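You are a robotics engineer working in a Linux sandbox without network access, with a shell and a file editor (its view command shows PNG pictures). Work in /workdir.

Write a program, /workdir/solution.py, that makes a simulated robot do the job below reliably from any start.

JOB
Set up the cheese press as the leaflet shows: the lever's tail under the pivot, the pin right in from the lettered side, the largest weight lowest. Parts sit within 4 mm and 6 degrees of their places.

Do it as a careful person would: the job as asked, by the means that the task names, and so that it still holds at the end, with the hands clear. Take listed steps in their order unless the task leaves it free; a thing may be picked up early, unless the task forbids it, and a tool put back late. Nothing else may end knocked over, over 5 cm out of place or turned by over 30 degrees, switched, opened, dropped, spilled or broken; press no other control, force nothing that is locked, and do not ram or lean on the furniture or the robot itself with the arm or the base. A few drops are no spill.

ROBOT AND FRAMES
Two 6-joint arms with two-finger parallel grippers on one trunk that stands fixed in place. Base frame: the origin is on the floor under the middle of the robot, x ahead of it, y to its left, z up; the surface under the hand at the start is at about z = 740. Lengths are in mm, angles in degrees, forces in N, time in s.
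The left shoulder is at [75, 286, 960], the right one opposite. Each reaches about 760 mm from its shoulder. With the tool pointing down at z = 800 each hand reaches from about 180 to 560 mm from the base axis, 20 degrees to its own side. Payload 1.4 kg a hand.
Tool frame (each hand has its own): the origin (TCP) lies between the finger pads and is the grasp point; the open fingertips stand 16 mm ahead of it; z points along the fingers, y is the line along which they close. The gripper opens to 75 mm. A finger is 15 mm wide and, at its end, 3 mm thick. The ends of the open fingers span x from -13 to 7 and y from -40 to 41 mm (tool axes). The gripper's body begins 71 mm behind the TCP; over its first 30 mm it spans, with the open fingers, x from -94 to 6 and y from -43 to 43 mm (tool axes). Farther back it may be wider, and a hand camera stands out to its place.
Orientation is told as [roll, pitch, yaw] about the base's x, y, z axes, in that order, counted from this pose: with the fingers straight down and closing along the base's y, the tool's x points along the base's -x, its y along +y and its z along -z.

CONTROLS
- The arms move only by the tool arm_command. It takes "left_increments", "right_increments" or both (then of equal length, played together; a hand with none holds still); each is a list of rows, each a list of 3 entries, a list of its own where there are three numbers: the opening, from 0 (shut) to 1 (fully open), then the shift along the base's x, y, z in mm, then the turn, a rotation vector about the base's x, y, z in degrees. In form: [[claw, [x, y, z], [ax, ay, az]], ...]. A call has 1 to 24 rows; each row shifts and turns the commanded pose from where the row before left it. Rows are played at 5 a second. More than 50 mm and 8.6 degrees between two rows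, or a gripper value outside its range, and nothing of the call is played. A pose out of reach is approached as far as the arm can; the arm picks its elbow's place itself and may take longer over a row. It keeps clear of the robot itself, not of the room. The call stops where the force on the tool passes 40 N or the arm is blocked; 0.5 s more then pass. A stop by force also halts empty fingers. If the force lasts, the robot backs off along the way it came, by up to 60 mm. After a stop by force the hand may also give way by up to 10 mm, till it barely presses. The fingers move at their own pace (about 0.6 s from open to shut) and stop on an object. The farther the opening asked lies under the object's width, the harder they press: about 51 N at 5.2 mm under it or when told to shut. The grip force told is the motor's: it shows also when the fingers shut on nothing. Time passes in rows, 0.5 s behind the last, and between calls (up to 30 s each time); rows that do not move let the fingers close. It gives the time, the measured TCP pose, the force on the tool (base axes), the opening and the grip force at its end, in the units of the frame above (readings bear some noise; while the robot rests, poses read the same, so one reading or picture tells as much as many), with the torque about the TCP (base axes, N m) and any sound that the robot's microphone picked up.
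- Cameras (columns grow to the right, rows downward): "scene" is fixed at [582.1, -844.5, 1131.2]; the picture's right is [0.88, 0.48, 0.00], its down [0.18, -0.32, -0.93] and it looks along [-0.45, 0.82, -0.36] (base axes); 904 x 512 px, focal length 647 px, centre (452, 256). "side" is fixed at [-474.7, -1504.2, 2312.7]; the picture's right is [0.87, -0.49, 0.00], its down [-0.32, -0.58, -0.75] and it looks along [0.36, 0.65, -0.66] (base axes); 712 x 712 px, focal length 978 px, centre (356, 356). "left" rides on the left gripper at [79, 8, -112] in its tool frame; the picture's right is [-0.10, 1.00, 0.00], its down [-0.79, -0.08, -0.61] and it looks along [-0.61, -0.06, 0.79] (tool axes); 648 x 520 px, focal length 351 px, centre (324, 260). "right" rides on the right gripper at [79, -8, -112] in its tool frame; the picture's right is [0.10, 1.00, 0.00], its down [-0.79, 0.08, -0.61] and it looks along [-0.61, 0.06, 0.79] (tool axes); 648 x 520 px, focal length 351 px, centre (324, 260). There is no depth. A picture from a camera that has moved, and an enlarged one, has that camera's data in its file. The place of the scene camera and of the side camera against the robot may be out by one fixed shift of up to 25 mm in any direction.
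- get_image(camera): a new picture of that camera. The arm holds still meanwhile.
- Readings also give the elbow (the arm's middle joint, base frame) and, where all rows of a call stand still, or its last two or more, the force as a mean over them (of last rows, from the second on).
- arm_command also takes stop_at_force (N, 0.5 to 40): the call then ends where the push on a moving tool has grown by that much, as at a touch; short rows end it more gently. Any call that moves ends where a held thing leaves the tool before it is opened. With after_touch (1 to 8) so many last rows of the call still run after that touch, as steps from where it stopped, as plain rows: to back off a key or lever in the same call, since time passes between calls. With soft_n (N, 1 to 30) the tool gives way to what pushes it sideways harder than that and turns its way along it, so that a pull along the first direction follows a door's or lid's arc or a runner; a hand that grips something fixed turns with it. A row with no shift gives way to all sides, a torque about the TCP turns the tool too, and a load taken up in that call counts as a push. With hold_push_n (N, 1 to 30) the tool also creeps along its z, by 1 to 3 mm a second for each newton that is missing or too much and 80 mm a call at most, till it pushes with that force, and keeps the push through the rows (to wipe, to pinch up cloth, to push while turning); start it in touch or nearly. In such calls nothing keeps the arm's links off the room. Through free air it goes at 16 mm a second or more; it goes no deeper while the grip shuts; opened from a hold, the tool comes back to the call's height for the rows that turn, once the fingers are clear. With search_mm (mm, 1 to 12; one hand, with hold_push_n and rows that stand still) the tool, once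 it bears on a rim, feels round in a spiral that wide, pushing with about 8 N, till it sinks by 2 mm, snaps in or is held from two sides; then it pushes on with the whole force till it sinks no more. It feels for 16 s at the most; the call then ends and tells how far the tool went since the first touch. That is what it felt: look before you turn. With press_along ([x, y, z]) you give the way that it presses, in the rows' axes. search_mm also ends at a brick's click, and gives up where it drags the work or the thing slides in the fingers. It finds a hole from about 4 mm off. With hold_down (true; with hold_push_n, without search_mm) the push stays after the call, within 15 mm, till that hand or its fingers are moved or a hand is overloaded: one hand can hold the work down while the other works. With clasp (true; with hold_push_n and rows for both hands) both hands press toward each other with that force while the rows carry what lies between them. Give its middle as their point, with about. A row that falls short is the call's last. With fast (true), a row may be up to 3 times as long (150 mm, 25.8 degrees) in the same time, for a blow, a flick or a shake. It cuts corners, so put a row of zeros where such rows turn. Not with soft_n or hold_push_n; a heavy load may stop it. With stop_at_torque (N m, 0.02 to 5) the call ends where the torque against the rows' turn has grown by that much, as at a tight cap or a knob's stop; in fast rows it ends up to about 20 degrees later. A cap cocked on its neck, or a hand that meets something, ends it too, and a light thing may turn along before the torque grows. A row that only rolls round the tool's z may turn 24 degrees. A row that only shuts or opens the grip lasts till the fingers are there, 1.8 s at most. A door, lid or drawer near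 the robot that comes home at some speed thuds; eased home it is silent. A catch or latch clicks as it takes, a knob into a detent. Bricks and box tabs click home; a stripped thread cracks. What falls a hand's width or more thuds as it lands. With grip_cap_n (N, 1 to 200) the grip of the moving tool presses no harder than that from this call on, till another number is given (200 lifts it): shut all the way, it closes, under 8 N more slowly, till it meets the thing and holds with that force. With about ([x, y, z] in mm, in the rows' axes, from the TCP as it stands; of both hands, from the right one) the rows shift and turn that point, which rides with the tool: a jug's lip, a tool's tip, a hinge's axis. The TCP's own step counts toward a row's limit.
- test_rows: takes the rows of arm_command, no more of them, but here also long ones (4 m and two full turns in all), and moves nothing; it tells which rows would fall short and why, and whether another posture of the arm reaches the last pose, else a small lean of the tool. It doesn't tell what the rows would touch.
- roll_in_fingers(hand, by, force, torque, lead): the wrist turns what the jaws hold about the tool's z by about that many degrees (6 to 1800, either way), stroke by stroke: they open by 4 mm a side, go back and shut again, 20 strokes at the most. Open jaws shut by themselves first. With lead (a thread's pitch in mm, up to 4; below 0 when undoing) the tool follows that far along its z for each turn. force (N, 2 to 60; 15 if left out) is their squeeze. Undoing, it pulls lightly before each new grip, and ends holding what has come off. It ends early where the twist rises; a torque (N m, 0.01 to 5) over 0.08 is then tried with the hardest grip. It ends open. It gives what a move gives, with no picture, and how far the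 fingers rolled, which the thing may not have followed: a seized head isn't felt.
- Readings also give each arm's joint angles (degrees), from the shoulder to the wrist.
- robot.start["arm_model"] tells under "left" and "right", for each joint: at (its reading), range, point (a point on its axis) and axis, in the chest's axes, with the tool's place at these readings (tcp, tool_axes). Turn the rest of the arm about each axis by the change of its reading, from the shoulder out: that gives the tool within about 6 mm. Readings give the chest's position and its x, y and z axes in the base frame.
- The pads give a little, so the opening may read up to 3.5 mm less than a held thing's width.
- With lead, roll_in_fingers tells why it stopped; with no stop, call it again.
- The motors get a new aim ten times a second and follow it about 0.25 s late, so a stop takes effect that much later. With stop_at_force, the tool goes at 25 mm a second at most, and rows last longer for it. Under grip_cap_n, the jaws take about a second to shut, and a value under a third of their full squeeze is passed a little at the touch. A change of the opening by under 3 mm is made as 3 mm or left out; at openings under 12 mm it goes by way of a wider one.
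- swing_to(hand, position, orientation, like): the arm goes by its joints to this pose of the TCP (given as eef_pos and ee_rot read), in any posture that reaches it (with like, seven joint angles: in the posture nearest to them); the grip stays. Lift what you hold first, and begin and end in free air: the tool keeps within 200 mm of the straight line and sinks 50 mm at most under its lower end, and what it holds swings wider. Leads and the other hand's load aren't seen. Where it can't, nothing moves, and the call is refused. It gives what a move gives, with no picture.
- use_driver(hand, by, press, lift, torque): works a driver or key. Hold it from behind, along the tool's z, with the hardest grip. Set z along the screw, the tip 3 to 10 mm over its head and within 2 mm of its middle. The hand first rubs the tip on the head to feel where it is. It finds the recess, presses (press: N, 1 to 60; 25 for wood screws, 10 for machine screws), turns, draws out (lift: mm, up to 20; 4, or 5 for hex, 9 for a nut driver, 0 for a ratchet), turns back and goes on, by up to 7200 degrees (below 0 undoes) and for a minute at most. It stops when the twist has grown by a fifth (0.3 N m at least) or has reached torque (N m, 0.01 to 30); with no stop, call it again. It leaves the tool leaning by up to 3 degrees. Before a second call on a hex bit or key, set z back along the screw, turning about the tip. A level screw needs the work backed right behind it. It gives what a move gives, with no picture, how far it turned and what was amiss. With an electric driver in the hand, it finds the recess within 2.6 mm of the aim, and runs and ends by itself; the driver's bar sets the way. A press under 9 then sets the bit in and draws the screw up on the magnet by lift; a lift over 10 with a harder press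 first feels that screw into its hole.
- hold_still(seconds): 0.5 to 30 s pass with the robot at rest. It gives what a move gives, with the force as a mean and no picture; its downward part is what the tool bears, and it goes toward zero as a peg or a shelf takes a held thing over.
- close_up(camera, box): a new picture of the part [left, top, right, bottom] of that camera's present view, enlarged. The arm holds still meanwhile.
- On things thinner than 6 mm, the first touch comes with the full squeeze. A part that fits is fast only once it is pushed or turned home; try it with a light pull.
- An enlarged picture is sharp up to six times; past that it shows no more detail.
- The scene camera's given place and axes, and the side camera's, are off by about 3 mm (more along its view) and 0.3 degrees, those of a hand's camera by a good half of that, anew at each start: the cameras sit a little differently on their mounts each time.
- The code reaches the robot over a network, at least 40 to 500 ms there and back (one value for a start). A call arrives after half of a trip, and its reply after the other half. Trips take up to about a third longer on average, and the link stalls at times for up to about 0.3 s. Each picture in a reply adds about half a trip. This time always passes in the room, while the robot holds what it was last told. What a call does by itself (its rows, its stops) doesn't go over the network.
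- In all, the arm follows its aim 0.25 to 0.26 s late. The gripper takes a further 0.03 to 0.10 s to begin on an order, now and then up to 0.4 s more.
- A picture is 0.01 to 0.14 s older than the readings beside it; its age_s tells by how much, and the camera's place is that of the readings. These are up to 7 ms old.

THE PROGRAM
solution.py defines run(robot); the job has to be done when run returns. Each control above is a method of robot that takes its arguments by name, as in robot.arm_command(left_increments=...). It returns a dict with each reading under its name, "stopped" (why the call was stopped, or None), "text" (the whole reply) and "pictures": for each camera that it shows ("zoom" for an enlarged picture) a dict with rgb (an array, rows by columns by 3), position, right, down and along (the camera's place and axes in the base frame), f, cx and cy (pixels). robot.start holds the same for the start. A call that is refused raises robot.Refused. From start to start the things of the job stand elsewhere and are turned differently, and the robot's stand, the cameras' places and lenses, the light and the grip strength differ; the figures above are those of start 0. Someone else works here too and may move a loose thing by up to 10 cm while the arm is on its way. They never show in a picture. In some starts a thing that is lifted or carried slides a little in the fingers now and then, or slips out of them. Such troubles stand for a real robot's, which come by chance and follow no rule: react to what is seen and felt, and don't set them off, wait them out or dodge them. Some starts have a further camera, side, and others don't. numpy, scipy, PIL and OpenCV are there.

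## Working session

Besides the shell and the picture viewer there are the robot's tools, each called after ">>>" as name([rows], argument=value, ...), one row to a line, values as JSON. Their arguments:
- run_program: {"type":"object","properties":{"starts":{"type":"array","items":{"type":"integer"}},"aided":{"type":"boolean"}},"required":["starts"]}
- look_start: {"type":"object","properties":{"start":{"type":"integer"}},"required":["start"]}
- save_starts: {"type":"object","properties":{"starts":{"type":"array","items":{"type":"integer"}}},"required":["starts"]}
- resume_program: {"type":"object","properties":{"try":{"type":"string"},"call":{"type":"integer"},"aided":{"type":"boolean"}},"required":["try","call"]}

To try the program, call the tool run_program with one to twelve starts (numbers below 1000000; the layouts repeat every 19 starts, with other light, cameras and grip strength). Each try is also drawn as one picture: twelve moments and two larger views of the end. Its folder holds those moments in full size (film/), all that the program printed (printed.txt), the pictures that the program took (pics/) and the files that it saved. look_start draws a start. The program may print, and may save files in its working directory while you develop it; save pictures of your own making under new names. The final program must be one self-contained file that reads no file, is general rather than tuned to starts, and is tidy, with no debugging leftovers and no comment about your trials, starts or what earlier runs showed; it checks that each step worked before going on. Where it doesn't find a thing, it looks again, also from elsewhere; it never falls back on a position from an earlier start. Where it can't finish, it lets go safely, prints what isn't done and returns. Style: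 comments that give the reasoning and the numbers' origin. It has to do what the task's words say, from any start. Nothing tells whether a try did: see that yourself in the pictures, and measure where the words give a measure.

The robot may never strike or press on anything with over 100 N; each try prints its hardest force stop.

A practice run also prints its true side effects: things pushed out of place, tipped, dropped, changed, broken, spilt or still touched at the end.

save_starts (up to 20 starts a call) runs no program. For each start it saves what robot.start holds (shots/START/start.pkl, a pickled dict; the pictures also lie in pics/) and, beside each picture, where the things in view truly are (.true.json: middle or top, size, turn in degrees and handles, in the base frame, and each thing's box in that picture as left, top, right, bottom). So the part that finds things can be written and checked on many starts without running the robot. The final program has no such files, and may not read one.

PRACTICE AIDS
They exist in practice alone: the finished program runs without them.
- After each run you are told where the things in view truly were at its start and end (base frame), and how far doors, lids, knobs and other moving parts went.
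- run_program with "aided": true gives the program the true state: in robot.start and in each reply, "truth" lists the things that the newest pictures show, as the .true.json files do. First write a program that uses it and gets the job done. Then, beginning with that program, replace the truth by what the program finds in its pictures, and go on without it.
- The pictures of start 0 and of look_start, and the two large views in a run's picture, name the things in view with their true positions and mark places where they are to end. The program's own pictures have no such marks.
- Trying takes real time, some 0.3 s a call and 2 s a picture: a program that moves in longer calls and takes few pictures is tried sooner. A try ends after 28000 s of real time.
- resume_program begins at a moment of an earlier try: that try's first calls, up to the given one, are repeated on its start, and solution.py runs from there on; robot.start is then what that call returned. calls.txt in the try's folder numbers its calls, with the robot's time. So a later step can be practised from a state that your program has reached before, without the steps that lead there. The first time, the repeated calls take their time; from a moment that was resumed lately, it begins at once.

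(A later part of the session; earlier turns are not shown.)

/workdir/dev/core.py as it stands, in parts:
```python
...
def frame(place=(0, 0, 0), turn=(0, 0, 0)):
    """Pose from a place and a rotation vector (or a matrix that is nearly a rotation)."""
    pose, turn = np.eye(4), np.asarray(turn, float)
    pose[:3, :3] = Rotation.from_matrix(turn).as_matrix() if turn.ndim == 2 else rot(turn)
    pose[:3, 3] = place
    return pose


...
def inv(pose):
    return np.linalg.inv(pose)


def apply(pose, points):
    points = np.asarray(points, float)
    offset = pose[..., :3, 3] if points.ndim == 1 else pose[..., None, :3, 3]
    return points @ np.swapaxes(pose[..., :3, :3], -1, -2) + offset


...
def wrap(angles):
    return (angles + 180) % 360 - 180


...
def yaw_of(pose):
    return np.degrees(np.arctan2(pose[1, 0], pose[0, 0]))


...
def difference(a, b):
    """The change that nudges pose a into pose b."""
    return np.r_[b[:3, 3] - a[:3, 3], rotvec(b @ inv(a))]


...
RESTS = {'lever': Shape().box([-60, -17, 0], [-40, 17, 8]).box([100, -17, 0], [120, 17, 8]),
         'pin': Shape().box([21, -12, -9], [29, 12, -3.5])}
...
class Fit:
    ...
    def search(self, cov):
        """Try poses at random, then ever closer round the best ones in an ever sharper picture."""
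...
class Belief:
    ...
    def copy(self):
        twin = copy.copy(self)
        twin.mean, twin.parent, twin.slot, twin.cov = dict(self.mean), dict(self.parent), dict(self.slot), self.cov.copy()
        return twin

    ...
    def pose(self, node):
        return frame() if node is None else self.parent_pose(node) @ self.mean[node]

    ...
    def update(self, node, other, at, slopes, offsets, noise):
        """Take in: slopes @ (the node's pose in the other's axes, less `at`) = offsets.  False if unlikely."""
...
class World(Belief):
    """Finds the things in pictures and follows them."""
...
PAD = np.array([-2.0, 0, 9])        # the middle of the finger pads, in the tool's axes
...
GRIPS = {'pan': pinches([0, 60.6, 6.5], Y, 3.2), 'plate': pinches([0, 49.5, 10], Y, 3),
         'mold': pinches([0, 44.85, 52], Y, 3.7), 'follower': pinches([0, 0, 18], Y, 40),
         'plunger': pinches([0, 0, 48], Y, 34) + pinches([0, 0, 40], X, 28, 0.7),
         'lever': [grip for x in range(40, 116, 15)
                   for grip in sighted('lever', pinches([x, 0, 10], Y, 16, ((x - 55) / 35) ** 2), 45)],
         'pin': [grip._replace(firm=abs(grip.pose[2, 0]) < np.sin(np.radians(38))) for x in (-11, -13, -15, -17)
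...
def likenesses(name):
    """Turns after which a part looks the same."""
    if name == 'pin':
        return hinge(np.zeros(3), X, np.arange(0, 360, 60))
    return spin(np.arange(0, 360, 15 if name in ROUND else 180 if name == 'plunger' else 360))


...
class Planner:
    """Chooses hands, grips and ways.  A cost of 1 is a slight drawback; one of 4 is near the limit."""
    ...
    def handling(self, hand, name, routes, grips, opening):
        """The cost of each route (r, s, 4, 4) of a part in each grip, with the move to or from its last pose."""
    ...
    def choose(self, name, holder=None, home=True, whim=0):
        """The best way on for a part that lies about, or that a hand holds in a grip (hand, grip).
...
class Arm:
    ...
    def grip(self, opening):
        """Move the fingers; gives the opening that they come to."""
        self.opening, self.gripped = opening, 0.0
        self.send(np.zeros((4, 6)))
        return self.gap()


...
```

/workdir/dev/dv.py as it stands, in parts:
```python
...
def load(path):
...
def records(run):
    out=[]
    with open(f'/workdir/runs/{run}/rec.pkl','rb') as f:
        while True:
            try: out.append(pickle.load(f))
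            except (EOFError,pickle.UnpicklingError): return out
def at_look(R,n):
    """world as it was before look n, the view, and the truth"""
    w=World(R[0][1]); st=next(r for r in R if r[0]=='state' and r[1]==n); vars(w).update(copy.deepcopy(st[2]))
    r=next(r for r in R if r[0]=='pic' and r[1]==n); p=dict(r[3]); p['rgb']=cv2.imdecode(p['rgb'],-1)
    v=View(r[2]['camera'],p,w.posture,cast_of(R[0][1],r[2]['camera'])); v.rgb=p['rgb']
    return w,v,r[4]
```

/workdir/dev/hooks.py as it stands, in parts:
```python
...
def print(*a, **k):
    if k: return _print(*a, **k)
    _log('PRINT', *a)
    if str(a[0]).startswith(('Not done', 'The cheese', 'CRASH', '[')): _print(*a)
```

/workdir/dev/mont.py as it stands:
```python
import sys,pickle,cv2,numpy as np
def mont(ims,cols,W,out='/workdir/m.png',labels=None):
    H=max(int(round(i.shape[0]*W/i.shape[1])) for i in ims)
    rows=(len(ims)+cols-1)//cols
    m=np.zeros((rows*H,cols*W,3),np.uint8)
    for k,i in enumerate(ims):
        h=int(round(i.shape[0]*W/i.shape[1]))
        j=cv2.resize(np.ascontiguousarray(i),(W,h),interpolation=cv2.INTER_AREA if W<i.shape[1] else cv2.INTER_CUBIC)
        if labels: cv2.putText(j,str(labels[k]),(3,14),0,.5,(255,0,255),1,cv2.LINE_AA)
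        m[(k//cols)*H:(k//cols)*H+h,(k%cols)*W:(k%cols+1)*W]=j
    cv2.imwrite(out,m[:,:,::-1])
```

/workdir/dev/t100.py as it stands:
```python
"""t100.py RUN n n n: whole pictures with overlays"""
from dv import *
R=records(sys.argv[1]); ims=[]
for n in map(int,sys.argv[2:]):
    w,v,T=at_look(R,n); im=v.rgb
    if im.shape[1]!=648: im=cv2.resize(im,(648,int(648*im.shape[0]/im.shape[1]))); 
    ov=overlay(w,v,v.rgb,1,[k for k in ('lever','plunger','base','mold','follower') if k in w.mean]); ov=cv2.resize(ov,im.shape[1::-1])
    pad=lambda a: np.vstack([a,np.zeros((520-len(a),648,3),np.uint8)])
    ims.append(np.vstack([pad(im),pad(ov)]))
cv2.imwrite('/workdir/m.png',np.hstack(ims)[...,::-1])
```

```bash
cd /workdir/dev; cat > t106.py <<'EOF'
from dv import *
R=records(sys.argv[1]); names=[a.replace('_',' ') for a in sys.argv[2:]]; last={}; n=0
for r in R:
    if r[0] in('call','pic'): n+=1
    if r[0]=='pic':
        for k in names:
            if k in r[4]:
                p=np.r_[r[4][k][:3,3],yaw_of(r[4][k])].round(1)
                if k not in last or abs(p-last[k]).max()>0.9: print('c%d #%d'%(n,r[1]),k,p); last[k]=p
EOF
OMP_NUM_THREADS=1 python3 t106.py 038_start2014 right_board base; sed -n 128,140p ../runs/038_start2014/log.txt | cut -c1-170; sed -n 360,384p ../runs/038_start2014/log.txt | cut -c1-190
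```

```text
c4 #1 right board [ 305. -355.  740.  -90.]
c4 #1 base [327.4   7.9 739.5 -87. ]
c383 #198 right board [ 304. -359.  740.  -89.]
1172 314.1 c136 PLAN follower right cost 0.0 home pad [ 0.   0.  24.8] lean -0
1181 321.7 c138 look#60 r follo:0.72 rightB:0.94 large:0.84 base:0.67 mediu:0.82 pan:0.75 small:0.61 plate:0.75 mold:0.69 holde:0.67
1186 326.0 c140 look#61 r follo:0.68 rightB:0.92 large:0.84 mediu:0.80 base:0.61 pan:0.73 plate:0.94 small:0.83 holde:0.57
1192 329.9 c142 look#62 r follo:0.70 large:0.85 mediu:0.82 rightB:0.92 base:0.59 pan:0.76 small:0.70 plate:0.96
1196 332.6 c144 look#63 r follo:0.74 large:0.85 mediu:0.83 rightB:0.93 base:0.61 pan:0.78 small:0.78 plate:0.97
1201 337.1 c146  grip 0 -> 38.9
1210 341.0 c148 look#64 r follo:0.74 rightB:0.93 large:0.84 mediu:0.82 base:0.64 pan:0.74 small:0.63 plate:0.81 mold:0.68
1210 341.0 c148 == bring follower
1210 341.0 c148 PLAN follower right cost 0.0 home pad [-0.1 -0.1 24.7] lean 0
1226 349.0 c151 look#65 r follo:0.73 mold:0.70 rightB:0.88 pan:0.77 base:0.90 plate:0.69 leafl:0.89 plung:0.59 mediu:0.83 holde:0.66
1237 353.3 c153 look#66 r base:0.74 follo:0.71 pan:0.88 plate:0.59 mold:0.69 rightB:0.84 leafl:0.91 pin:0.62 large:0.79
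1244 356.8 c155 look#67 r base:0.74 follo:0.72 pan:0.89 plate:0.61 mold:0.62 rightB:0.84 leafl:0.92 pin:0.61 large:0.78
1244 356.8 c155    step f was [ 2.2  0.6 -9.9] miss [ 1.6  3.  -1.8  0.6 -0.2  0.2] ex -0.5 lead [ 3.   0.5 -1.8] true [ -0.2  -3.4 113. ] est-true [ 0.6  0.2 -0.3] F [-0
2196 723.3 c369 == take pin
2248 723.3 c369 PLAN pin right cost 15.2 down [ 274.9 -348.6  759. ] pad [18.   0.   1.7] lean -22
2277 758.6 c373 look#194 r rightB:0.94 pin:0.76 base:0.61 large:0.73
2281 762.4 c375 look#195 r rightB:0.93 pin:0.80 large:0.62
2286 765.7 c377 look#196 r pin:0.72 rightB:0.92 large:0.48!
2294 768.0 c379 look#197 r pin:0.71 rightB:0.92 large:0.53
2300 770.5 c380  grip 0 -> 5.7
2318 777.5 c383 look#198 r rightB:0.92 pin:0.77 base:0.53 large:0.59
2321 777.5 c384 zoom#199 r pin:0.85 rightB:0.92 large:0.54
2321 777.5 c384 == bring pin
2354 777.5 c384 PLAN pin right cost 7.8 down [ 274.6 -348.7  759. ] pad [17.2  0.   2.8] lean -22
2383 800.7 c386 look#200 r rightB:0.94 mediu:0.84 large:0.26! pin:0.81 holde:0.81 small:0.57
2386 800.7 c387 zoom#201 r pin:0.86 large:0.20! mediu:0.89
2392 805.3 c389 look#202 r mediu:0.83 large:0.22! rightB:0.95 pin:0.81 holde:0.82
2396 805.3 c390 zoom#203 r pin:0.87 large:0.17!
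2396 805.3 c390    step f was [ -7.9  -1.1 -23.8] miss [-0.6 -0.8  0.9 -0.1  0.3  0.3] ex -2.1 lead [ 0.6 -0.4  0.9] true [363.4 -53.7  23. ] est-true [-2.4  2.8  0.6] F [-0.3, 0.7, 1.5]
2402 808.8 c392 look#204 r mediu:0.83 large:0.29! pin:0.79 rightB:0.95 holde:0.82
2409 808.8 c393 zoom#205 r pin:0.86 large:0.17!
2409 808.8 c393    step T was [-0.6 -0.8 -5.1] miss [ 1.2 -1.2 -1.4 -0.1 -0.9  0. ] ex -0.6 lead [ 1.6  0.7 -0.5] true [364.3 -54.8  19. ] est-true [-2.   2.6  0.9] F [-1.4, -0.4, 3.9]
2414 812.4 c394  grip 12.8 -> 12.7
2414 812.4 c394    LEFT pin true [364.3 -54.8  19. ] est-true [-2.   2.6  0.9]
2419 816.4 c396 look#206 r rightB:0.94 large:0.16! mediu:0.84 pin:0.72 small:0.50 holde:0.80
2420 816.4 c397 zoom#207 s 
2420 816.4 c397    glanced true [364.3 -54.8  19. ] est-true [-2.   2.6  0.9]
2421 816.4 c397    wide pin 0.0 False
```

```bash
cd /workdir/dev; cat > t107.py <<'EOF'
from dv import *
np.set_printoptions(precision=1,suppress=True,linewidth=200)
R=records(sys.argv[1]); n=int(sys.argv[2])
w,v,T=at_look(R,n); p=Planner(w); first=next(r[2] for r in R if r[0]=='state')['mean']
p.fixtures+=[(RESTS[k],first[k]) for k in RESTS]
for k in ('pin','large weight','right board','base'): print(k,w.pose(k)[:3,3],T[k][:3,3], 'rel chest',(inv(w.chest)@w.pose(k))[:3,3])
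print('root',w.mean['right root'][:3,3])
grips=GRIPS['pin']; like=likenesses('pin')
c=p.handling('right','pin',(w.pose('pin')@like)[:,None],grips,opening_to_take).min(0)
for g,x in zip(grips,c):
    if np.isfinite(x): print('pad',apply(g.pose,PAD),'lean %.0f'%np.degrees(np.arcsin(-g.pose[2,0])),'y',g.pose[1,1].round(),'cost %.1f + %.1f'%(x,g.cost),g.firm)
t=time.time(); pl=p.choose('pin'); print(pl.cost,pl.home,apply(pl.grip.pose,PAD),time.time()-t)
EOF
OMP_NUM_THREADS=1 python3 t107.py 038_start2014 193; OMP_NUM_THREADS=1 python3 t100.py 038_start2014 196 197 198; grep -h "PLAN pin" ../runs/038_start{1007,3040,3047}/log.txt
```

```text
pin [ 173.2 -406.2  759.5] [ 195. -417.  759.] rel chest [ 173.2 -406.4 -200.7]
large weight [ 263.5 -410.9  749.8] [ 285. -417.  750.] rel chest [ 263.5 -411.1 -210.4]
right board [ 286.6 -350.1  739.7] [ 305. -355.  740.] rel chest [ 286.6 -350.3 -220.5]
base [327.9  12.6 739.7] [327.4   7.9 739.5] rel chest [ 327.9   12.4 -220.5]
root [ 7.9 16.1 -2.3]
pad [18.   0.   1.7] lean -22 y 1.0 cost 0.9 + 6.3 False
pad [18.   0.   1.5] lean -15 y 1.0 cost 2.7 + 6.1 False
15.237371348369841 False [18.   0.   1.7] 17.870099544525146
1910 629.9 c313 PLAN pin right cost 9.4 down [ 291.9 -347.7  759. ] pad [-11.    0.    1.7] lean -22
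2025 683.8 c328 PLAN pin right cost 8.0 down [ 291.8 -347.7  759. ] pad [-10.6   0.1   0.3] lean -22
2144 738.1 c348 PLAN pin right cost 0.7 home pad [-15.   0.   3.] lean 22
2181 759.6 c358 PLAN pin right cost 1.8 home pad [-14.6   0.1   2.2] lean 22
2283 684.2 c351 PLAN pin right cost 9.2 down [ 293.5 -345.3  759. ] pad [-11.    0.    1.7] lean -22
2381 737.5 c363 PLAN pin right cost 7.9 down [ 293.5 -345.3  759. ] pad [-11.6  -0.1   1. ] lean -21
2486 786.8 c383 PLAN pin right cost 0.7 home pad [-15.   0.   3.] lean 22
2521 809.0 c393 PLAN pin right cost 2.0 home pad [-14.7  -0.    2.3] lean 22
1754 564.0 c271 PLAN pin right cost 8.4 down [ 270.5 -395.   759. ] pad [-11.    0.    1.5] lean -15
1863 612.5 c283 PLAN pin right cost 7.7 down [ 270.4 -395.   759. ] pad [-11.1   0.1   1.1] lean -15
1935 652.7 c297 PLAN pin right cost 0.7 home pad [-15.   0.   3.] lean 22
1970 673.6 c307 PLAN pin right cost 1.7 home pad [-14.4   0.    2.2] lean 22
```

View /workdir/m.png

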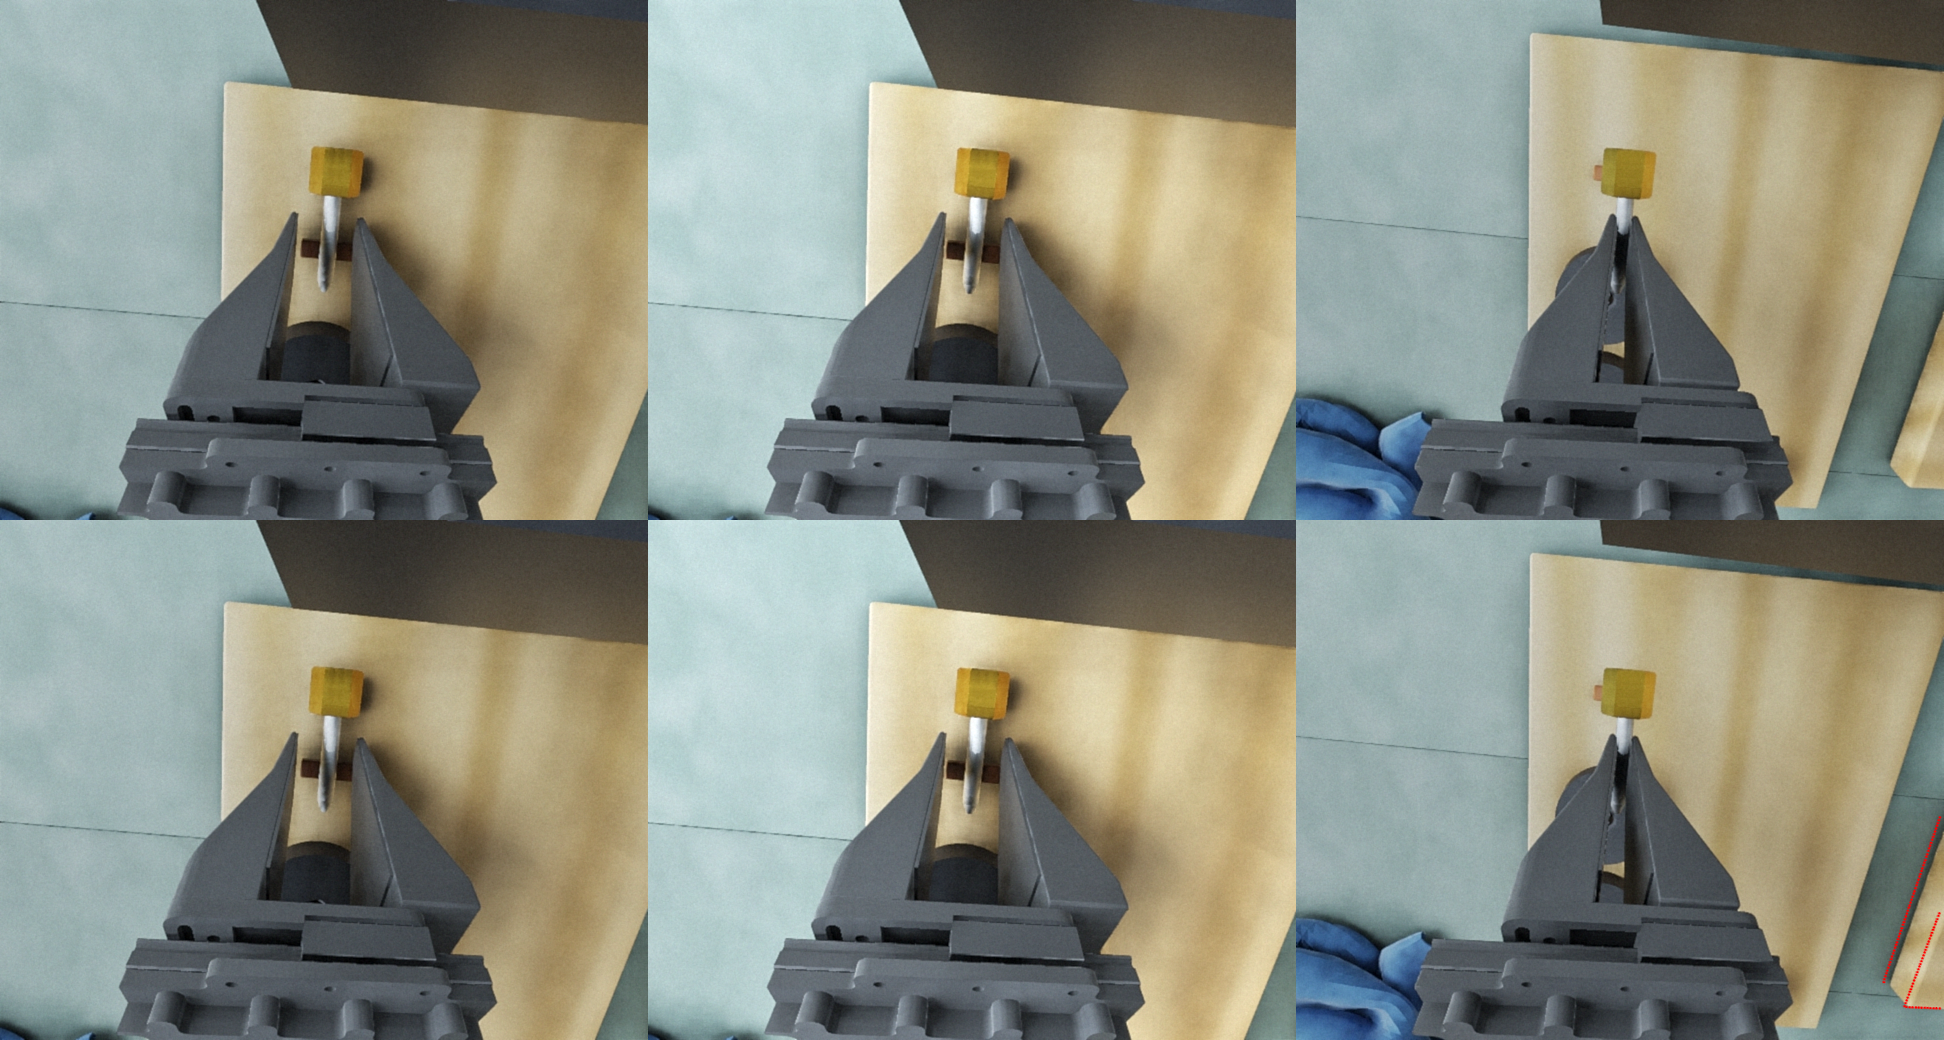

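```bash
cd /workdir/dev; cat > t108.py <<'EOF'
from dv import *
np.set_printoptions(precision=1,suppress=True,linewidth=250)
R=records(sys.argv[1]); every=int(sys.argv[2]); w=World(R[0][1]); cam0=w.pose('scene camera').copy(); T={}
pics={r[1]:r for r in R if r[0]=='pic'}; last=None
for r in R:
    if r[0]=='state' and r[1] in pics:
        vars(w).update(r[2]); T=pics[r[1]][4]
        d=lambda k: np.r_[(w.pose(k)[:3,3]-T[k][:3,3]),wrap(2*(yaw_of(w.pose(k))-yaw_of(T[k])))/2]
        now=d('right board')
        if last is None or r[1]%every==0 or abs(now-last)[:2].max()>3:
            last=now
            print('#%d'%r[1],pics[r[1]][2]['camera'][0],'RB',now,'LB',d('left board'),'base',d('base'),'cam',difference(cam0,w.pose('scene camera')),'Roff',w.mean['right offsets'][[0,4]],'Rroot',difference(frame(),w.mean['right root']),'Loff',w.mean['left offsets'][:1])
EOF
OMP_NUM_THREADS=1 python3 t108.py 038_start2014 40; for s in 1007 3040 3044 3047 3048 3050 3051 3052 3056 3057 3058; do echo $s; OMP_NUM_THREADS=1 python3 t108.py 038_start$s 150 | cut -c1-200; done
```

```text
#10 l RB [-3.4  1.6  0.  -0.1] LB [-2.3  0.3 -0.6  0. ] base [-2.4  0.3  0.8 -0.3] cam [ 0.  0.  0. -0.  0. -0.] Roff [-0.3 -1. ] Rroot [14.   1.2 -4.9 -0.1 -0.6 -0. ] Loff [-0.2]
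#40 s RB [-5.7  2.1  0.2 -0.8] LB [ 2.6  1.6 -0.9 -0.8] base [-0.8  1.2  0.6 -1. ] cam [ 0.  0.  0. -0.  0. -0.] Roff [-1. -1.] Rroot [12.7  4.  -4.8 -0.1 -0.6 -0.1] Loff [0.3]
#61 r RB [-9.9  3.1 -0.1 -1.6] LB [ 7.8  3.5 -0.8 -1.6] base [ 0.3  2.9  0.6 -1.9] cam [ 0.  0.  0. -0.  0. -0.] Roff [-1.8 -0.9] Rroot [12.7  8.1 -1.5 -0.1 -0.9 -0.1] Loff [1.1]
#69 s RB [-13.    3.9  -0.1  -2.1] LB [10.2  4.5 -0.8 -2.2] base [ 0.4  3.6  0.6 -2.4] cam [ 0.  0.  0. -0.  0. -0.] Roff [-2.2 -0.9] Rroot [ 9.6 10.7 -1.4 -0.1 -0.8 -0.2] Loff [1.6]
#80 s RB [-14.6   4.2  -0.1  -2.3] LB [11.4  4.9 -0.8 -2.4] base [ 0.4  3.9  0.6 -2.6] cam [ 0.  0.  0. -0.  0. -0.] Roff [-2.4 -0.9] Rroot [ 8.5 12.2 -1.3 -0.1 -0.8 -0.2] Loff [1.8]
#120 l RB [-14.4   3.9  -0.1  -2.3] LB [11.6  4.7 -0.5 -2.5] base [ 0.4  3.7  0.3 -2.6] cam [ 0.  0.  0. -0.  0. -0.] Roff [-2.4 -0.9] Rroot [11.  12.3 -2.  -0.1 -1.  -0.2] Loff [1.8]
#155 l RB [-17.5   4.7  -0.3  -2.8] LB [13.9  5.6 -0.5 -3. ] base [ 0.5  4.4  0.2 -3.1] cam [ 0.  0.  0. -0.  0. -0.] Roff [-2.9 -0.9] Rroot [ 8.6 15.2 -2.3 -0.1 -1.  -0.2] Loff [2.3]
#160 l RB [-17.7   4.8  -0.3  -2.8] LB [14.1  5.7 -0.5 -3.1] base [ 0.5  4.5  0.2 -3.1] cam [ 0.  0.  0. -0.  0. -0.] Roff [-2.9 -0.9] Rroot [ 8.4 15.5 -2.3 -0.1 -1.  -0.2] Loff [2.3]
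#198 r RB [-18.    9.1  -0.3  -4. ] LB [14.9  6.  -0.5 -3.3] base [ 0.5  4.8  0.2 -3.3] cam [ 0.  0.  0. -0.  0. -0.] Roff [-3.1 -0.9] Rroot [ 6.8 16.1 -2.3 -0.1 -0.9 -0.2] Loff [2.5]
#200 r RB [-18.5   9.1  -0.4  -4.1] LB [15.3  6.1 -0.5 -3.4] base [ 0.5  4.8  0.2 -3.4] cam [ 0.  0.  0. -0.  0. -0.] Roff [-3.1 -0.9] Rroot [ 6.8 16.8 -2.4 -0.1 -0.9 -0.2] Loff [2.6]
#240 r RB [-21.6   9.7  -0.5  -4.6] LB [17.8  6.9 -0.5 -3.8] base [ 0.7  5.4  0.2 -3.9] cam [ 0.  0.  0. -0.  0. -0.] Roff [-3.6 -0.8] Rroot [ 4.6 21.1 -1.7 -0.1 -0.9 -0.4] Loff [3.]
#280 r RB [-22.7  10.   -0.5  -4.8] LB [18.6  7.2 -0.5 -4. ] base [ 0.8  5.7  0.2 -4.1] cam [ 0.  0.  0. -0.  0. -0.] Roff [-3.8 -0.8] Rroot [ 4.  22.1 -1.9 -0.1 -1.  -0.4] Loff [3.2]
#313 r RB [-26.7  10.7  -0.6  -5.4] LB [21.5  8.  -0.5 -4.6] base [ 0.9  6.2  0.2 -4.7] cam [ 0.  0.  0. -0.  0. -0.] Roff [-4.2 -0.8] Rroot [ 1.4 26.  -2.2 -0.1 -0.9 -0.6] Loff [3.8]
#319 r RB [-30.5  11.7  -0.6  -6. ] LB [24.3  9.  -0.5 -5.2] base [ 0.9  7.   0.2 -5.3] cam [ 0.  0.  0. -0.  0. -0.] Roff [-4.8 -0.8] Rroot [-1.7 29.6 -2.3 -0.1 -0.9 -0.6] Loff [4.4]
#320 r RB [-30.9  11.8  -0.6  -6. ] LB [24.6  9.1 -0.4 -5.3] base [ 0.9  7.   0.2 -5.4] cam [ 0.  0.  0. -0.  0. -0.] Roff [-4.9 -0.8] Rroot [-2.1 30.  -2.3 -0.1 -0.9 -0.6] Loff [4.4]
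#330 r RB [-34.1  12.6  -0.6  -6.5] LB [27.   9.9 -0.5 -5.8] base [ 1.   7.6  0.2 -5.9] cam [ 0.  0.  0. -0.  0. -0.] Roff [-5.3 -0.8] Rroot [-4.3 33.2 -2.4 -0.1 -0.9 -0.6] Loff [4.9]
#346 r RB [-37.5  13.5  -0.7  -7. ] LB [29.4 10.7 -0.4 -6.3] base [ 1.   8.3  0.3 -6.4] cam [ 0.  0.  0. -0.  0. -0.] Roff [-5.8 -0.7] Rroot [-7.2 36.4 -2.3 -0.1 -0.9 -0.7] Loff [5.4]
#358 s RB [-40.6  14.3  -0.7  -7.4] LB [31.6 11.5 -0.4 -6.8] base [ 1.   8.9  0.3 -6.9] cam [ 0.  0.  0. -0.  0. -0.] Roff [-6.3 -0.7] Rroot [-9.7 39.3 -2.4 -0.1 -0.9 -0.8] Loff [5.8]
#360 r RB [-40.7  14.3  -0.7  -7.4] LB [31.7 11.5 -0.4 -6.8] base [ 1.   8.9  0.3 -6.9] cam [ 0.  0.  0. -0.  0. -0.] Roff [-6.3 -0.7] Rroot [-9.8 39.3 -2.4 -0.1 -0.9 -0.8] Loff [5.9]
#371 r RB [-43.9  15.2  -0.7  -7.9] LB [34.  12.2 -0.4 -7.4] base [ 1.1  9.5  0.3 -7.5] cam [ 0.  0.  0. -0.  0. -0.] Roff [-6.7 -0.7] Rroot [-12.1  42.3  -2.6  -0.1  -0.9  -0.8] Loff [6.3]
#391 r RB [-47.   16.   -0.7  -8.4] LB [36.3 13.  -0.4 -7.9] base [ 1.1 10.1  0.2 -8. ] cam [ 0.  0.  0. -0.  0. -0.] Roff [-7.2 -0.7] Rroot [-14.3  45.3  -2.7  -0.2  -0.9  -0.9] Loff [6.8]
#400 r RB [-47.9  16.2  -0.7  -8.5] LB [37.  13.2 -0.4 -8. ] base [ 1.1 10.3  0.2 -8.1] cam [ 0.  0.  0. -0.  0. -0.] Roff [-7.3 -0.7] Rroot [-15.   46.1  -2.7  -0.1  -0.9  -0.9] Loff [6.9]
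#440 r RB [-45.6  15.5  -0.7  -8.1] LB [35.2 12.6 -0.4 -7.6] base [ 1.1  9.9  0.2 -7.7] cam [ 0.  0.  0. -0.  0. -0.] Roff [-7.  -0.7] Rroot [-13.4  43.9  -2.6  -0.2  -0.9  -0.9] Loff [6.6]
#480 r RB [-43.7  14.9  -0.7  -7.8] LB [33.6 12.1 -0.4 -7.3] base [ 1.   9.5  0.2 -7.4] cam [ 0.  0.  0. -0.  0. -0.] Roff [-6.7 -0.7] Rroot [-11.8  42.2  -2.4  -0.1  -0.9  -0.8] Loff [6.2]
1007
#10 l RB [-4.1 -0.5  0.1 -0.1] LB [-3.3 -0.4 -0.6  0. ] base [-3.5  0.   0.9 -0.3] cam [ 4.3 11.8 -8.4 -0.2  0.1 -0. ] Roff [-0.4 -1. ] Rroot [16.4 -0.3 -2.7 -0.1 -0.8 -0. ] Loff [-0.5]
#42 r RB [-1.1 -0.7  0.1 -0.1] LB [-1.  -0.2 -0.9 -0. ] base [-0.6 -0.1  0.6 -0.2] cam [ 7.2 11.2 -7.5 -0.2  0.1 -0.1] Roff [-0.4 -1.1] Rroot [19.2 -0.7  0.6 -0.1 -0.8 -0. ] Loff [-0.4]
#150 l RB [-0.8 -0.9 -0.   0.1] LB [-1.1 -0.1 -0.7 -0.1] base [-0.8  0.2  0.2 -0.2] cam [ 6.9 10.2 -7.4 -0.2  0.  -0.1] Roff [-0.2 -0.9] Rroot [23.3 -1.3 -0.8 -0.  -1.  -0. ] Loff [-0.4]
3040
#10 l RB [-0.7  2.4 -0.4  0.3] LB [-2.6  0.5 -0.5  0.3] base [-1.6  1.2  1.   0. ] cam [-12.2 -11.4  -9.3  -0.2  -0.    0.1] Roff [-0.2 -1. ] Rroot [18.3  1.  -4.6 -0.1 -0.7  0. ] Loff [-0.8]
#150 l RB [ 0.6  1.6 -0.2 -0. ] LB [ 1.8  1.6 -0.6 -0.2] base [ 1.2  2.2  0.2 -0.3] cam [-11.  -11.   -7.6  -0.2   0.1  -0. ] Roff [-0.3 -0.8] Rroot [23.7  2.  -0.7  0.  -1.  -0. ] Loff [-0.5]
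#300 r RB [ 0.7  1.3 -0.2  0. ] LB [ 1.5  1.5 -0.6 -0.1] base [ 1.1  2.1  0.2 -0.3] cam [-10.2 -11.6  -7.1  -0.2   0.2   0. ] Roff [-0.2 -0.7] Rroot [22.6  2.2 -0.9  0.1 -0.9  0. ] Loff [-0.5]
3044
#10 l RB [-3.   1.  -0.2  0.1] LB [-4.9  1.3 -0.6  0.2] base [-4.2  1.7  0.3  0.5] cam [ 9.5 -8.1 -5.7 -0.   0.1 -0.1] Roff [ 0.2 -0.5] Rroot [-5.7 -1.7 -6.2 -0.1 -0.3  0. ] Loff [-0.3]
#150 s RB [-0.1  1.4 -0.4  0.1] LB [-1.7  1.6 -0.6  0.2] base [-1.2  2.   0.2  0.5] cam [12.4 -8.7 -5.7 -0.   0.1 -0. ] Roff [ 0.2 -0.4] Rroot [ 1.3 -1.5 -0.2 -0.1 -0.7 -0. ] Loff [-0.]
#300 r RB [ 0.   0.3 -0.4  0.1] LB [-2.   1.5 -0.6  0.2] base [-1.2  1.8  0.1  0.5] cam [13.3 -8.4 -5.3 -0.1  0.2 -0. ] Roff [ 0.3 -0.3] Rroot [ 2.4 -0.7  0.2 -0.1 -0.7 -0.1] Loff [-0.1]
3047
#10 l RB [-0.5 -0.7 -0.4  0.4] LB [-3.1 -0.4 -0.6  0. ] base [-2.8 -1.5  0.6  0.5] cam [-11.    0.2 -14.3  -0.3  -0.1  -0. ] Roff [ 0.1 -0.6] Rroot [ 9.7 -6.3 -7.3 -0.2 -0.1  0. ] Loff [-0.6]
#150 r RB [ 1.8 -0.5 -0.6  0.2] LB [-0.2  0.3 -0.7 -0. ] base [-0.4 -0.6  0.3  0.4] cam [-9.3 -0.2 -9.  -0.3  0.2 -0.1] Roff [ 0.1 -0.4] Rroot [13.6 -5.2 -3.1 -0.2 -0.3  0. ] Loff [-0.2]
3048
#10 l RB [-0.3 -1.  -0.3  0.2] LB [-3.2 -1.7 -0.4 -0.1] base [-1.6 -2.4  0.7  0.3] cam [-8.8  6.7 -5.5 -0.2  0.   0.1] Roff [ 0.  -0.3] Rroot [18.  -5.6 -6.1 -0.2 -0.7  0. ] Loff [-0.1]
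#150 r RB [ 1.2 -1.3 -0.3  0.3] LB [-1.4 -1.2 -0.6 -0.1] base [-0.3 -1.2  0.3  0.3] cam [-6.3  5.4 -3.3 -0.2  0.2  0.1] Roff [ 0.3 -0.1] Rroot [24.7 -5.6 -2.3 -0.1 -1.1  0. ] Loff [0.2]
3050
#10 l RB [-2.  -0.4  0.2 -0.1] LB [-0.7  0.  -0.7 -0.4] base [-1.  -0.2  0.5 -0. ] cam [-13.7 -12.7  -9.9  -0.1   0.1   0.1] Roff [-0.3 -0.2] Rroot [ 8.8  2.6 -7.8 -0.  -0.2 -0. ] Loff [-0.4]
#150 l RB [ 0.3  0.1  0.  -0.1] LB [ 1.8  0.3 -1.1 -0.4] base [ 1.6 -0.1  0.5  0. ] cam [-11.5 -12.9  -9.9  -0.1   0.1   0.1] Roff [-0.1 -0.1] Rroot [15.5  2.7 -1.4  0.  -0.5 -0. ] Loff [0.]
3051
#10 l RB [ 0.  -0.4 -0.4  0.2] LB [-0.4  1.  -1.   0.2] base [-0.3  1.1  0.6  0.6] cam [-13.1  -0.2 -10.9   0.2   0.1   0.1] Roff [-0.  -0.5] Rroot [17.  -5.2  0.1 -0.1 -0.5 -0. ] Loff [-0.2]
#150 r RB [ 0.8 -0.4 -0.3  0.1] LB [ 0.8  0.7 -1.   0.2] base [0.9 1.3 0.3 0.4] cam [-12.   -0.9  -9.2   0.1   0.2   0.1] Roff [-0.  -0.4] Rroot [14.9 -5.1  0.4 -0.1 -0.4 -0. ] Loff [-0.2]
3052
#10 l RB [-3.  -2.1 -0.2 -0.1] LB [-0.9 -1.4 -0.7 -0.1] base [-2.5 -1.7  0.8  0.2] cam [  1.6  19.8 -10.5   0.   -0.1  -0.1] Roff [-0.2 -0.5] Rroot [14.7 -8.5 -7.8 -0.4 -0.3 -0. ] Loff [-0.4]
#150 r RB [-1.4 -2.3 -0.2 -0.1] LB [ 1.  -1.2 -0.9 -0.2] base [-0.6 -2.   0.3  0.1] cam [  4.   18.9 -10.6   0.1   0.   -0. ] Roff [ 0.1 -0.3] Rroot [23.6 -7.1 -3.1 -0.2 -0.9  0. ] Loff [-0.1]
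#300 r RB [-1.4 -2.4 -0.2 -0.2] LB [ 1.8 -1.3 -0.7 -0.2] base [ 0.1 -2.1  0.1 -0.1] cam [ 2.5 18.  -9.2  0.   0.1 -0.1] Roff [-0.1 -0.3] Rroot [24.5 -4.2 -1.9 -0.1 -1.  -0. ] Loff [-0.]
3056
#10 l RB [0.3 0.2 0.  0. ] LB [-1.1  2.1 -0.6 -0.2] base [ 0.1  1.4  0.5 -0.2] cam [-15.9  -7.4  -7.9   0.4   0.1   0.1] Roff [-0.7 -1.9] Rroot [ 8.7 -6.3  0.3 -0.2 -0.4 -0. ] Loff [-0.7]
#150 s RB [ 1.5 -0.1 -0.1 -0. ] LB [ 0.8  1.5 -0.8 -0.4] base [ 1.4  1.1  0.4 -0.3] cam [-14.7  -8.3  -9.    0.4   0.1   0. ] Roff [-0.5 -1.8] Rroot [ 9.5 -6.  -0.8 -0.2 -0.4 -0. ] Loff [-0.4]
3057
#10 l RB [-3.   1.2  0.1  0.1] LB [-3.8  2.6 -0.7  0.6] base [-2.5  1.8  0.7 -0.4] cam [ 10.9  -7.1 -12.9   0.2   0.2  -0.1] Roff [0.6 2.3] Rroot [13.6  4.9 -3.5 -0.1 -0.3  0. ] Loff [-0.1]
#150 l RB [-0.7  0.8 -0.2  0.1] LB [-1.9  2.1 -1.1  0.6] base [-0.7  1.8  0.3 -0.4] cam [ 13.1  -6.9 -13.2   0.1   0.3  -0.1] Roff [0.9 2.6] Rroot [21.1  6.4  0.6  0.1 -0.7  0. ] Loff [0.2]
#300 r RB [-0.9  0.9 -0.1  0.1] LB [-1.9  2.1 -1.   0.5] base [-0.8  1.8  0.2 -0.4] cam [ 12.9  -6.9 -12.7   0.1   0.3  -0.1] Roff [0.9 2.6] Rroot [21.2  6.1  0.2  0.  -0.8  0. ] Loff [0.2]
3058
#10 l RB [-2.3  0.1 -0.1 -0. ] LB [-1.6 -0.2 -0.6 -0.1] base [-2.3  0.8  0.8  0.3] cam [ -8.  -12.4  -6.9  -0.1   0.1   0.1] Roff [-0.6 -1.7] Rroot [ 0.4 -6.1 -7.1 -0.5  0.1 -0. ] Loff [-0.4]
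#17 l RB [-151.3 -584.8  390.    -0. ] LB [-0.1 -0.3 -0.7 -0.1] base [-1.1  0.9  1.   0.3] cam [ -6.9 -12.5  -7.   -0.1   0.2   0.1] Roff [-0.6 -1.7] Rroot [ 1.1 -5.8 -6.7 -0.5  0.1 -0. ] Loff [-0.3]
#19 l RB [-1.3  0.2 -0.1 -0. ] LB [-0.1 -0.3 -0.7 -0.1] base [-1.1  0.9  1.   0.3] cam [ -6.9 -12.6  -7.1  -0.1   0.2   0.1] Roff [-0.6 -1.7] Rroot [ 1.1 -5.8 -6.7 -0.5  0.1 -0. ] Loff [-0.3]
#34 l RB [-151.1 -584.5  389.9   -0. ] LB [-0.1  0.  -0.7 -0.1] base [-1.   1.1  0.9  0.4] cam [ -6.9 -12.1  -6.9  -0.1   0.1   0.1] Roff [-0.7 -1.7] Rroot [ 1.4 -5.7 -7.2 -0.5  0.1 -0. ] Loff [-0.1]
#35 l RB [-1.1  0.4 -0.1 -0. ] LB [-0.1  0.1 -0.8 -0.1] base [-1.   1.1  0.8  0.4] cam [ -6.8 -12.1  -6.9  -0.1   0.1   0.1] Roff [-0.7 -1.7] Rroot [ 1.4 -5.7 -7.2 -0.5  0.1 -0. ] Loff [-0.1]
#150 r RB [ 0.2  0.2 -0.4  0.1] LB [ 0.3  0.6 -0.6 -0.1] base [-0.4  1.3  0.4  0.5] cam [ -5.8 -12.8  -8.6  -0.    0.2   0.1] Roff [-0.3 -1.5] Rroot [ 6.8 -5.1 -3.7 -0.3 -0.2  0. ] Loff [0.1]
#300 r RB [ 0.2 -0.  -0.4  0. ] LB [ 0.4  0.5 -0.7 -0.1] base [-0.2  0.8  0.3  0.4] cam [ -5.6 -12.7  -8.7  -0.    0.2   0.1] Roff [-0.2 -1.4] Rroot [ 8.7 -3.5 -3.3 -0.2 -0.3 -0. ] Loff [0.]
```

```bash
cd /workdir/dev; cat > t109.py <<'EOF'
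import glob,json,numpy as np,re
np.set_printoptions(precision=2,suppress=True)
seen={}
for f in glob.glob('/workdir/runs/*/pics/*scene*.json')+glob.glob('/workdir/shots/*/pics/*scene.json'):
    if 'true' in f: continue
    m=re.search(r'start(\d+)|shots/(\d+)',f); s=int(m[1] or m[2])
    if s in seen: continue
    d=json.load(open(f)); seen[s]=d
print(list(d))
for s in sorted(seen):
    d=seen[s]; print(s,s%19,np.array(d.get('position')).round(),np.array(d.get('along')),round(d.get('f',0)))
EOF
python3 t109.py; ls ../runs/038_start2014/pics | head
```

```text
['position', 'right', 'down', 'along', 'f', 'cx', 'cy', 'age_s']
0 0 [ 582. -844. 1131.] [-0.45  0.82 -0.36] 647
1 1 [  38.   28. 1478.] [ 0.57  0.19 -0.8 ] 329
2 2 [ 357. -955. 1089.] [ 0.24  0.94 -0.26] 689
3 3 [ 939. -797. 1185.] [-0.61  0.69 -0.38] 642
4 4 [ 438. -926. 1179.] [ 0.    0.94 -0.35] 691
5 5 [  795. -1125.  1312.] [-0.29  0.89 -0.36] 703
6 6 [ 478. -866. 1191.] [-0.01  0.93 -0.37] 661
7 7 [ 800. -740. 1269.] [-0.57  0.64 -0.51] 563
8 8 [ 813. -801. 1108.] [-0.61  0.73 -0.3 ] 625
9 9 [  76. -913. 1104.] [ 0.39  0.87 -0.3 ] 703
10 10 [  786. -1158.  1198.] [-0.29  0.92 -0.26] 703
11 11 [-235. -716. 1175.] [ 0.69  0.65 -0.33] 703
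12 12 [  -16. -1173.  1140.] [ 0.41  0.89 -0.22] 703
13 13 [ 924. -715. 1207.] [-0.62  0.68 -0.39] 664
14 14 [ 591. -878. 1170.] [-0.26  0.89 -0.38] 601
15 15 [  845. -1210.  1329.] [-0.37  0.84 -0.39] 703
16 16 [  -81. -1182.  1172.] [ 0.45  0.86 -0.24] 703
17 17 [ -29. -870. 1213.] [ 0.51  0.76 -0.42] 614
18 18 [  715. -1140.  1181.] [-0.3   0.92 -0.24] 703
209 0 [ 716. -771. 1154.] [-0.58  0.73 -0.37] 593
304 0 [  79. -887. 1133.] [ 0.27  0.9  -0.33] 624
308 4 [-212. -656. 1211.] [ 0.66  0.65 -0.36] 703
317 13 [ 973. -640. 1289.] [-0.65  0.59 -0.48] 652
1007 0 [ 807. -672. 1240.] [-0.64  0.61 -0.47] 583
1008 1 [  945. -1080.  1325.] [-0.4   0.84 -0.37] 703
1009 2 [ 627. -904. 1244.] [-0.26  0.84 -0.48] 556
1010 3 [ 555. -935. 1196.] [-0.11  0.91 -0.39] 636
1011 4 [  38.   19. 1475.] [ 0.56  0.13 -0.82] 383
1012 5 [ 636. -813. 1236.] [-0.24  0.87 -0.43] 646
1013 6 [ 512. -869. 1165.] [-0.07  0.94 -0.35] 657
1014 7 [-374. -988. 1437.] [ 0.57  0.68 -0.46] 703
1015 8 [  36. -876. 1191.] [ 0.41  0.83 -0.38] 634
1016 9 [ 805. -804. 1090.] [-0.56  0.77 -0.29] 615
1017 10 [ 954. -631. 1251.] [-0.66  0.6  -0.46] 644
1018 11 [ 897. -779. 1145.] [-0.64  0.68 -0.34] 628
1019 12 [ 908. -740. 1252.] [-0.57  0.69 -0.45] 635
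1020 13 [ 869. -765. 1156.] [-0.58  0.75 -0.33] 677
1021 14 [  17. -832. 1116.] [ 0.49  0.81 -0.34] 703
1022 15 [ 485. -954. 1171.] [ 0.01  0.93 -0.38] 607
1023 16 [ -246. -1543.  1216.] [ 0.42  0.89 -0.2 ] 703
1024 17 [ 109. -905. 1243.] [ 0.28  0.84 -0.46] 593
1025 18 [ 876. -592. 1071.] [-0.66  0.71 -0.26] 638
2014 0 [  29.    2. 1464.] [ 0.46  0.01 -0.89] 326
2016 2 [ 1077. -1134.  1174.] [-0.55  0.8  -0.26] 703
2017 3 [   52. -1238.  1190.] [ 0.33  0.9  -0.27] 703
2019 5 [  28.   24. 1467.] [ 0.46  0.15 -0.87] 379
2025 11 [ 926. -725. 1225.] [-0.66  0.61 -0.44] 615
3002 0 [ 596. -798. 1258.] [-0.45  0.74 -0.51] 573
3009 7 [ -32. -876. 1122.] [ 0.52  0.8  -0.3 ] 676
3012 10 [ 472. -851. 1218.] [-0.03  0.92 -0.4 ] 645
3021 0 [ 753. -737. 1184.] [-0.61  0.68 -0.41] 588
3040 0 [   1. -874. 1099.] [ 0.4   0.87 -0.29] 644
3044 4 [  36.   18. 1472.] [ 0.53  0.11 -0.84] 382
3047 7 [-242. -695. 1273.] [ 0.64  0.62 -0.47] 703
3048 8 [-209. -749. 1194.] [ 0.62  0.68 -0.39] 703
3050 10 [ 820. -761. 1159.] [-0.55  0.76 -0.34] 646
3051 11 [ 343. -959. 1161.] [-0.    0.94 -0.34] 666
3052 12 [   72. -1194.  1149.] [ 0.32  0.92 -0.24] 703
3056 16 [ 769. -832. 1204.] [-0.49  0.76 -0.43] 567
3057 17 [ 703. -857. 1173.] [-0.5   0.77 -0.4 ] 581
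3058 18 [ 635. -803. 1118.] [-0.39  0.87 -0.29] 674
000_left.json
000_left.png
000_right.json
000_right.png
000_scene.json
000_scene.png
000_side.json
000_side.png
005_right.json
005_right.png
```

View /workdir/runs/038_start2014/pics/000_scene.png

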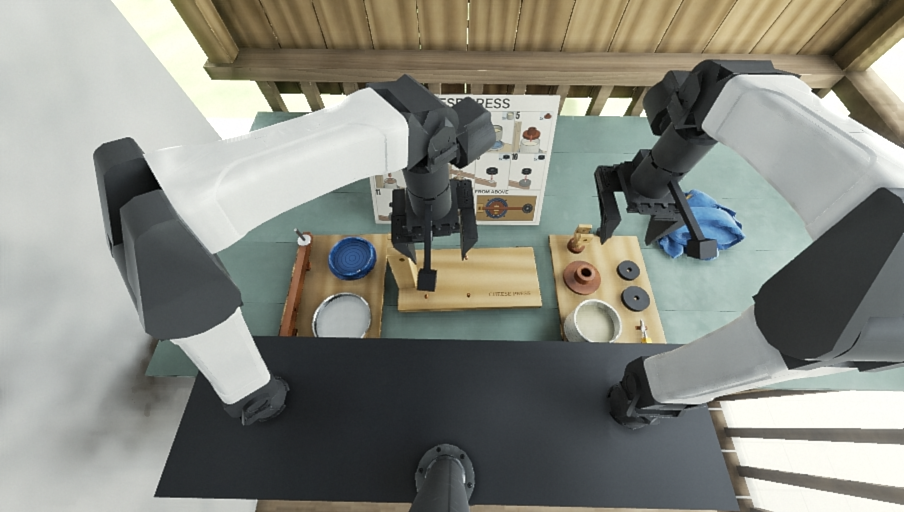

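```bash
cd /workdir/dev; for s in 2014 3044; do echo $s; grep "zoom#[0-9]* s" ../runs/038_start$s/log.txt | cut -c1-150 | head -24; done; cat replay.py | head -40
```

```text
2014
 834 131.7 c48 zoom#19 s 
 871 151.1 c62 zoom#26 s 
 972 203.8 c84 zoom#35 s 
1004 220.6 c94 zoom#40 s 
1103 275.1 c117 zoom#49 s 
1144 295.0 c129 zoom#55 s 
1162 307.2 c134 zoom#58 s 
1254 360.0 c158 zoom#69 s 
1341 396.4 c180 zoom#80 s 
1509 461.9 c215 zoom#100 s 
1606 497.0 c237 zoom#114 s 
1713 555.9 c267 zoom#129 s 
1781 578.9 c284 zoom#140 s 
1847 601.3 c300 zoom#151 s 
1957 632.0 c322 zoom#166 s 
2070 665.0 c341 zoom#178 s 
2196 723.3 c369 zoom#193 s 
2420 816.4 c397 zoom#207 s 
2558 892.6 c432 zoom#226 s 
2722 958.0 c468 zoom#246 s 
2809 1006.0 c492 zoom#260 s 
2921 1049.0 c517 zoom#276 s 
3053 1112.6 c552 zoom#296 s 
3133 1165.8 c579 zoom#309 s 
3044
 689 122.1 c46 zoom#19 s rightB:0.82 base:0.88 follo:0.81 leafl:0.96 holde:0.76
 727 137.0 c56 zoom#24 s rightB:0.85 base:0.90 pan:0.74 follo:0.80 leafl:0.97
 811 172.9 c76 zoom#34 s rightB:0.81 base:0.95 follo:0.80 leafl:0.97
 863 194.1 c92 zoom#42 s rightB:0.81 base:0.95 follo:0.80
 969 250.1 c117 zoom#52 s pan:0.73 plate:0.69 base:0.89 rightB:0.85 leafl:0.98 follo:0.80 mold:0.98
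1035 275.5 c135 zoom#61 s pan:0.72 plate:0.72 base:0.91 rightB:0.84 follo:0.80 mold:0.68 leafl:0.98
1063 291.9 c141 zoom#64 s follo:0.01! rightB:0.71 mediu:0.87 large:0.85 base:0.94 pan:0.78 mold:0.74 plate:0.83 holde:0.17! small:0.68
1152 345.6 c166 zoom#75 s plate:0.74 pan:0.78 mold:0.70 base:0.88 follo:0.76 leafl:0.83 rightB:0.83 holde:0.74
1214 374.1 c186 zoom#85 s pan:0.73 plate:0.71 base:0.88 mold:0.73 rightB:0.85 leafl:0.86 follo:0.83 holde:0.75
1316 424.2 c215 zoom#100 s mold:0.75 base:0.87 plate:0.76 leafl:0.89 pan:0.75 follo:0.75 rightB:0.88 holde:0.89 plung:0.78
1381 450.9 c234 zoom#112 s base:0.82 plate:0.76 mold:0.76 pan:0.77 plung:0.75 leafl:0.96 follo:0.73 rightB:0.87 holde:0.87
1511 518.1 c262 zoom#125 s base:0.77 lever:0.81 rightB:0.85
1598 572.5 c288 zoom#137 s leftB:0.77! base:0.89 pan:0.72 rightB:0.90 plate:0.58 lever:0.74 leafl:0.92 holde:0.85
1664 596.0 c307 zoom#150 s leftB:0.82! base:0.89 pan:0.68 lever:0.79 rightB:0.88 leafl:0.90 plate:0.62 holde:0.85 mold:0.90
1732 615.1 c323 zoom#161 s pan:0.85 leftB:0.76! base:0.92 lever:0.77 plate:0.61 leafl:0.91 rightB:0.89 mold:0.55 holde:0.87
1849 650.2 c345 zoom#175 s pan:0.84 leftB:0.77! base:0.90 lever:0.75 rightB:0.89 leafl:0.91 plate:0.54 mold:0.50! holde:0.85 follo:0.72
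2173 757.0 c379 zoom#193 s rightB:0.75 pin:0.83 large:0.85
2295 816.8 c411 zoom#210 s plung:0.80 mold:0.69 base:0.89 pan:0.78 plate:0.82 lever:0.76 follo:0.73 leftB:0.71 leafl:0.97
2405 854.5 c436 zoom#226 s mold:0.75 base:0.91 pan:0.75 plate:0.78 follo:0.73 plung:0.81 rightB:0.85 leafl:0.97 lever:0.78 pin:0.81
2514 910.8 c464 zoom#240 s base:0.95 rightB:0.71 large:0.81 lever:0.87 holde:0.96 leftB:0.77
2619 949.1 c489 zoom#256 s base:0.89 rightB:0.70 large:0.82 lever:0.71
2717 996.2 c513 zoom#268 s base:0.72 rightB:0.87 large:0.82 mediu:0.61 holde:0.94 lever:0.94 leftB:0.76
2837 1033.2 c535 zoom#282 s base:0.64 mediu:0.74 rightB:0.86 large:0.81 lever:0.79
2923 1083.0 c562 zoom#296 s base:0.95 rightB:0.57
"""replay.py RUN_startN : offline survey from the recorded replies (timing, memory, accuracy)"""
from dv import *
import resource
np.set_printoptions(suppress=True,precision=1,linewidth=200)
class Replay:
    class Refused(Exception): pass
    def __init__(s,run):
        s.R=[]
        with open(f'/workdir/runs/{run}/rec.pkl','rb') as f:
            while sum(r[0]=='pic' for r in s.R)<9: s.R.append(pickle.load(f))
        s.start=s.R[0][1]; s.pics=[i for i,r in enumerate(s.R) if r[0]=='pic']; s.k=0
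    def arm_command(s,**kw):
        i=s.pics[min(s.k,8)]
        return next(r for r in s.R[i::-1] if r[0]=='call')[3]
    def get_image(s,camera):
        r=s.R[s.pics[s.k]]; s.k+=1; p=dict(r[3]); p['rgb']=cv2.imdecode(p['rgb'],-1); s.T=r[4]
        return {'pictures':{camera:p}}
if __name__=='__main__':
    r=Replay(sys.argv[1]); j=Job(r); j.go_to=lambda hand,*a,**k: j.world.assume(j.world.posture_of(r.arm_command())); j.park=lambda h: j.world.assume(j.world.posture_of(r.arm_command()))
    t=time.process_time(); j.survey(); w=j.world
    print('cpu %.0f s'%(time.process_time()-t),'peak MB',resource.getrusage(resource.RUSAGE_SELF).ru_maxrss//1024,'lost',j.lost)
    for n in w.things():
        if n in r.T and n!='base': print(n,(w.relative(n,'base')[0]-inv(r.T['base'])@r.T[n])[:3,3],end='; ')
```

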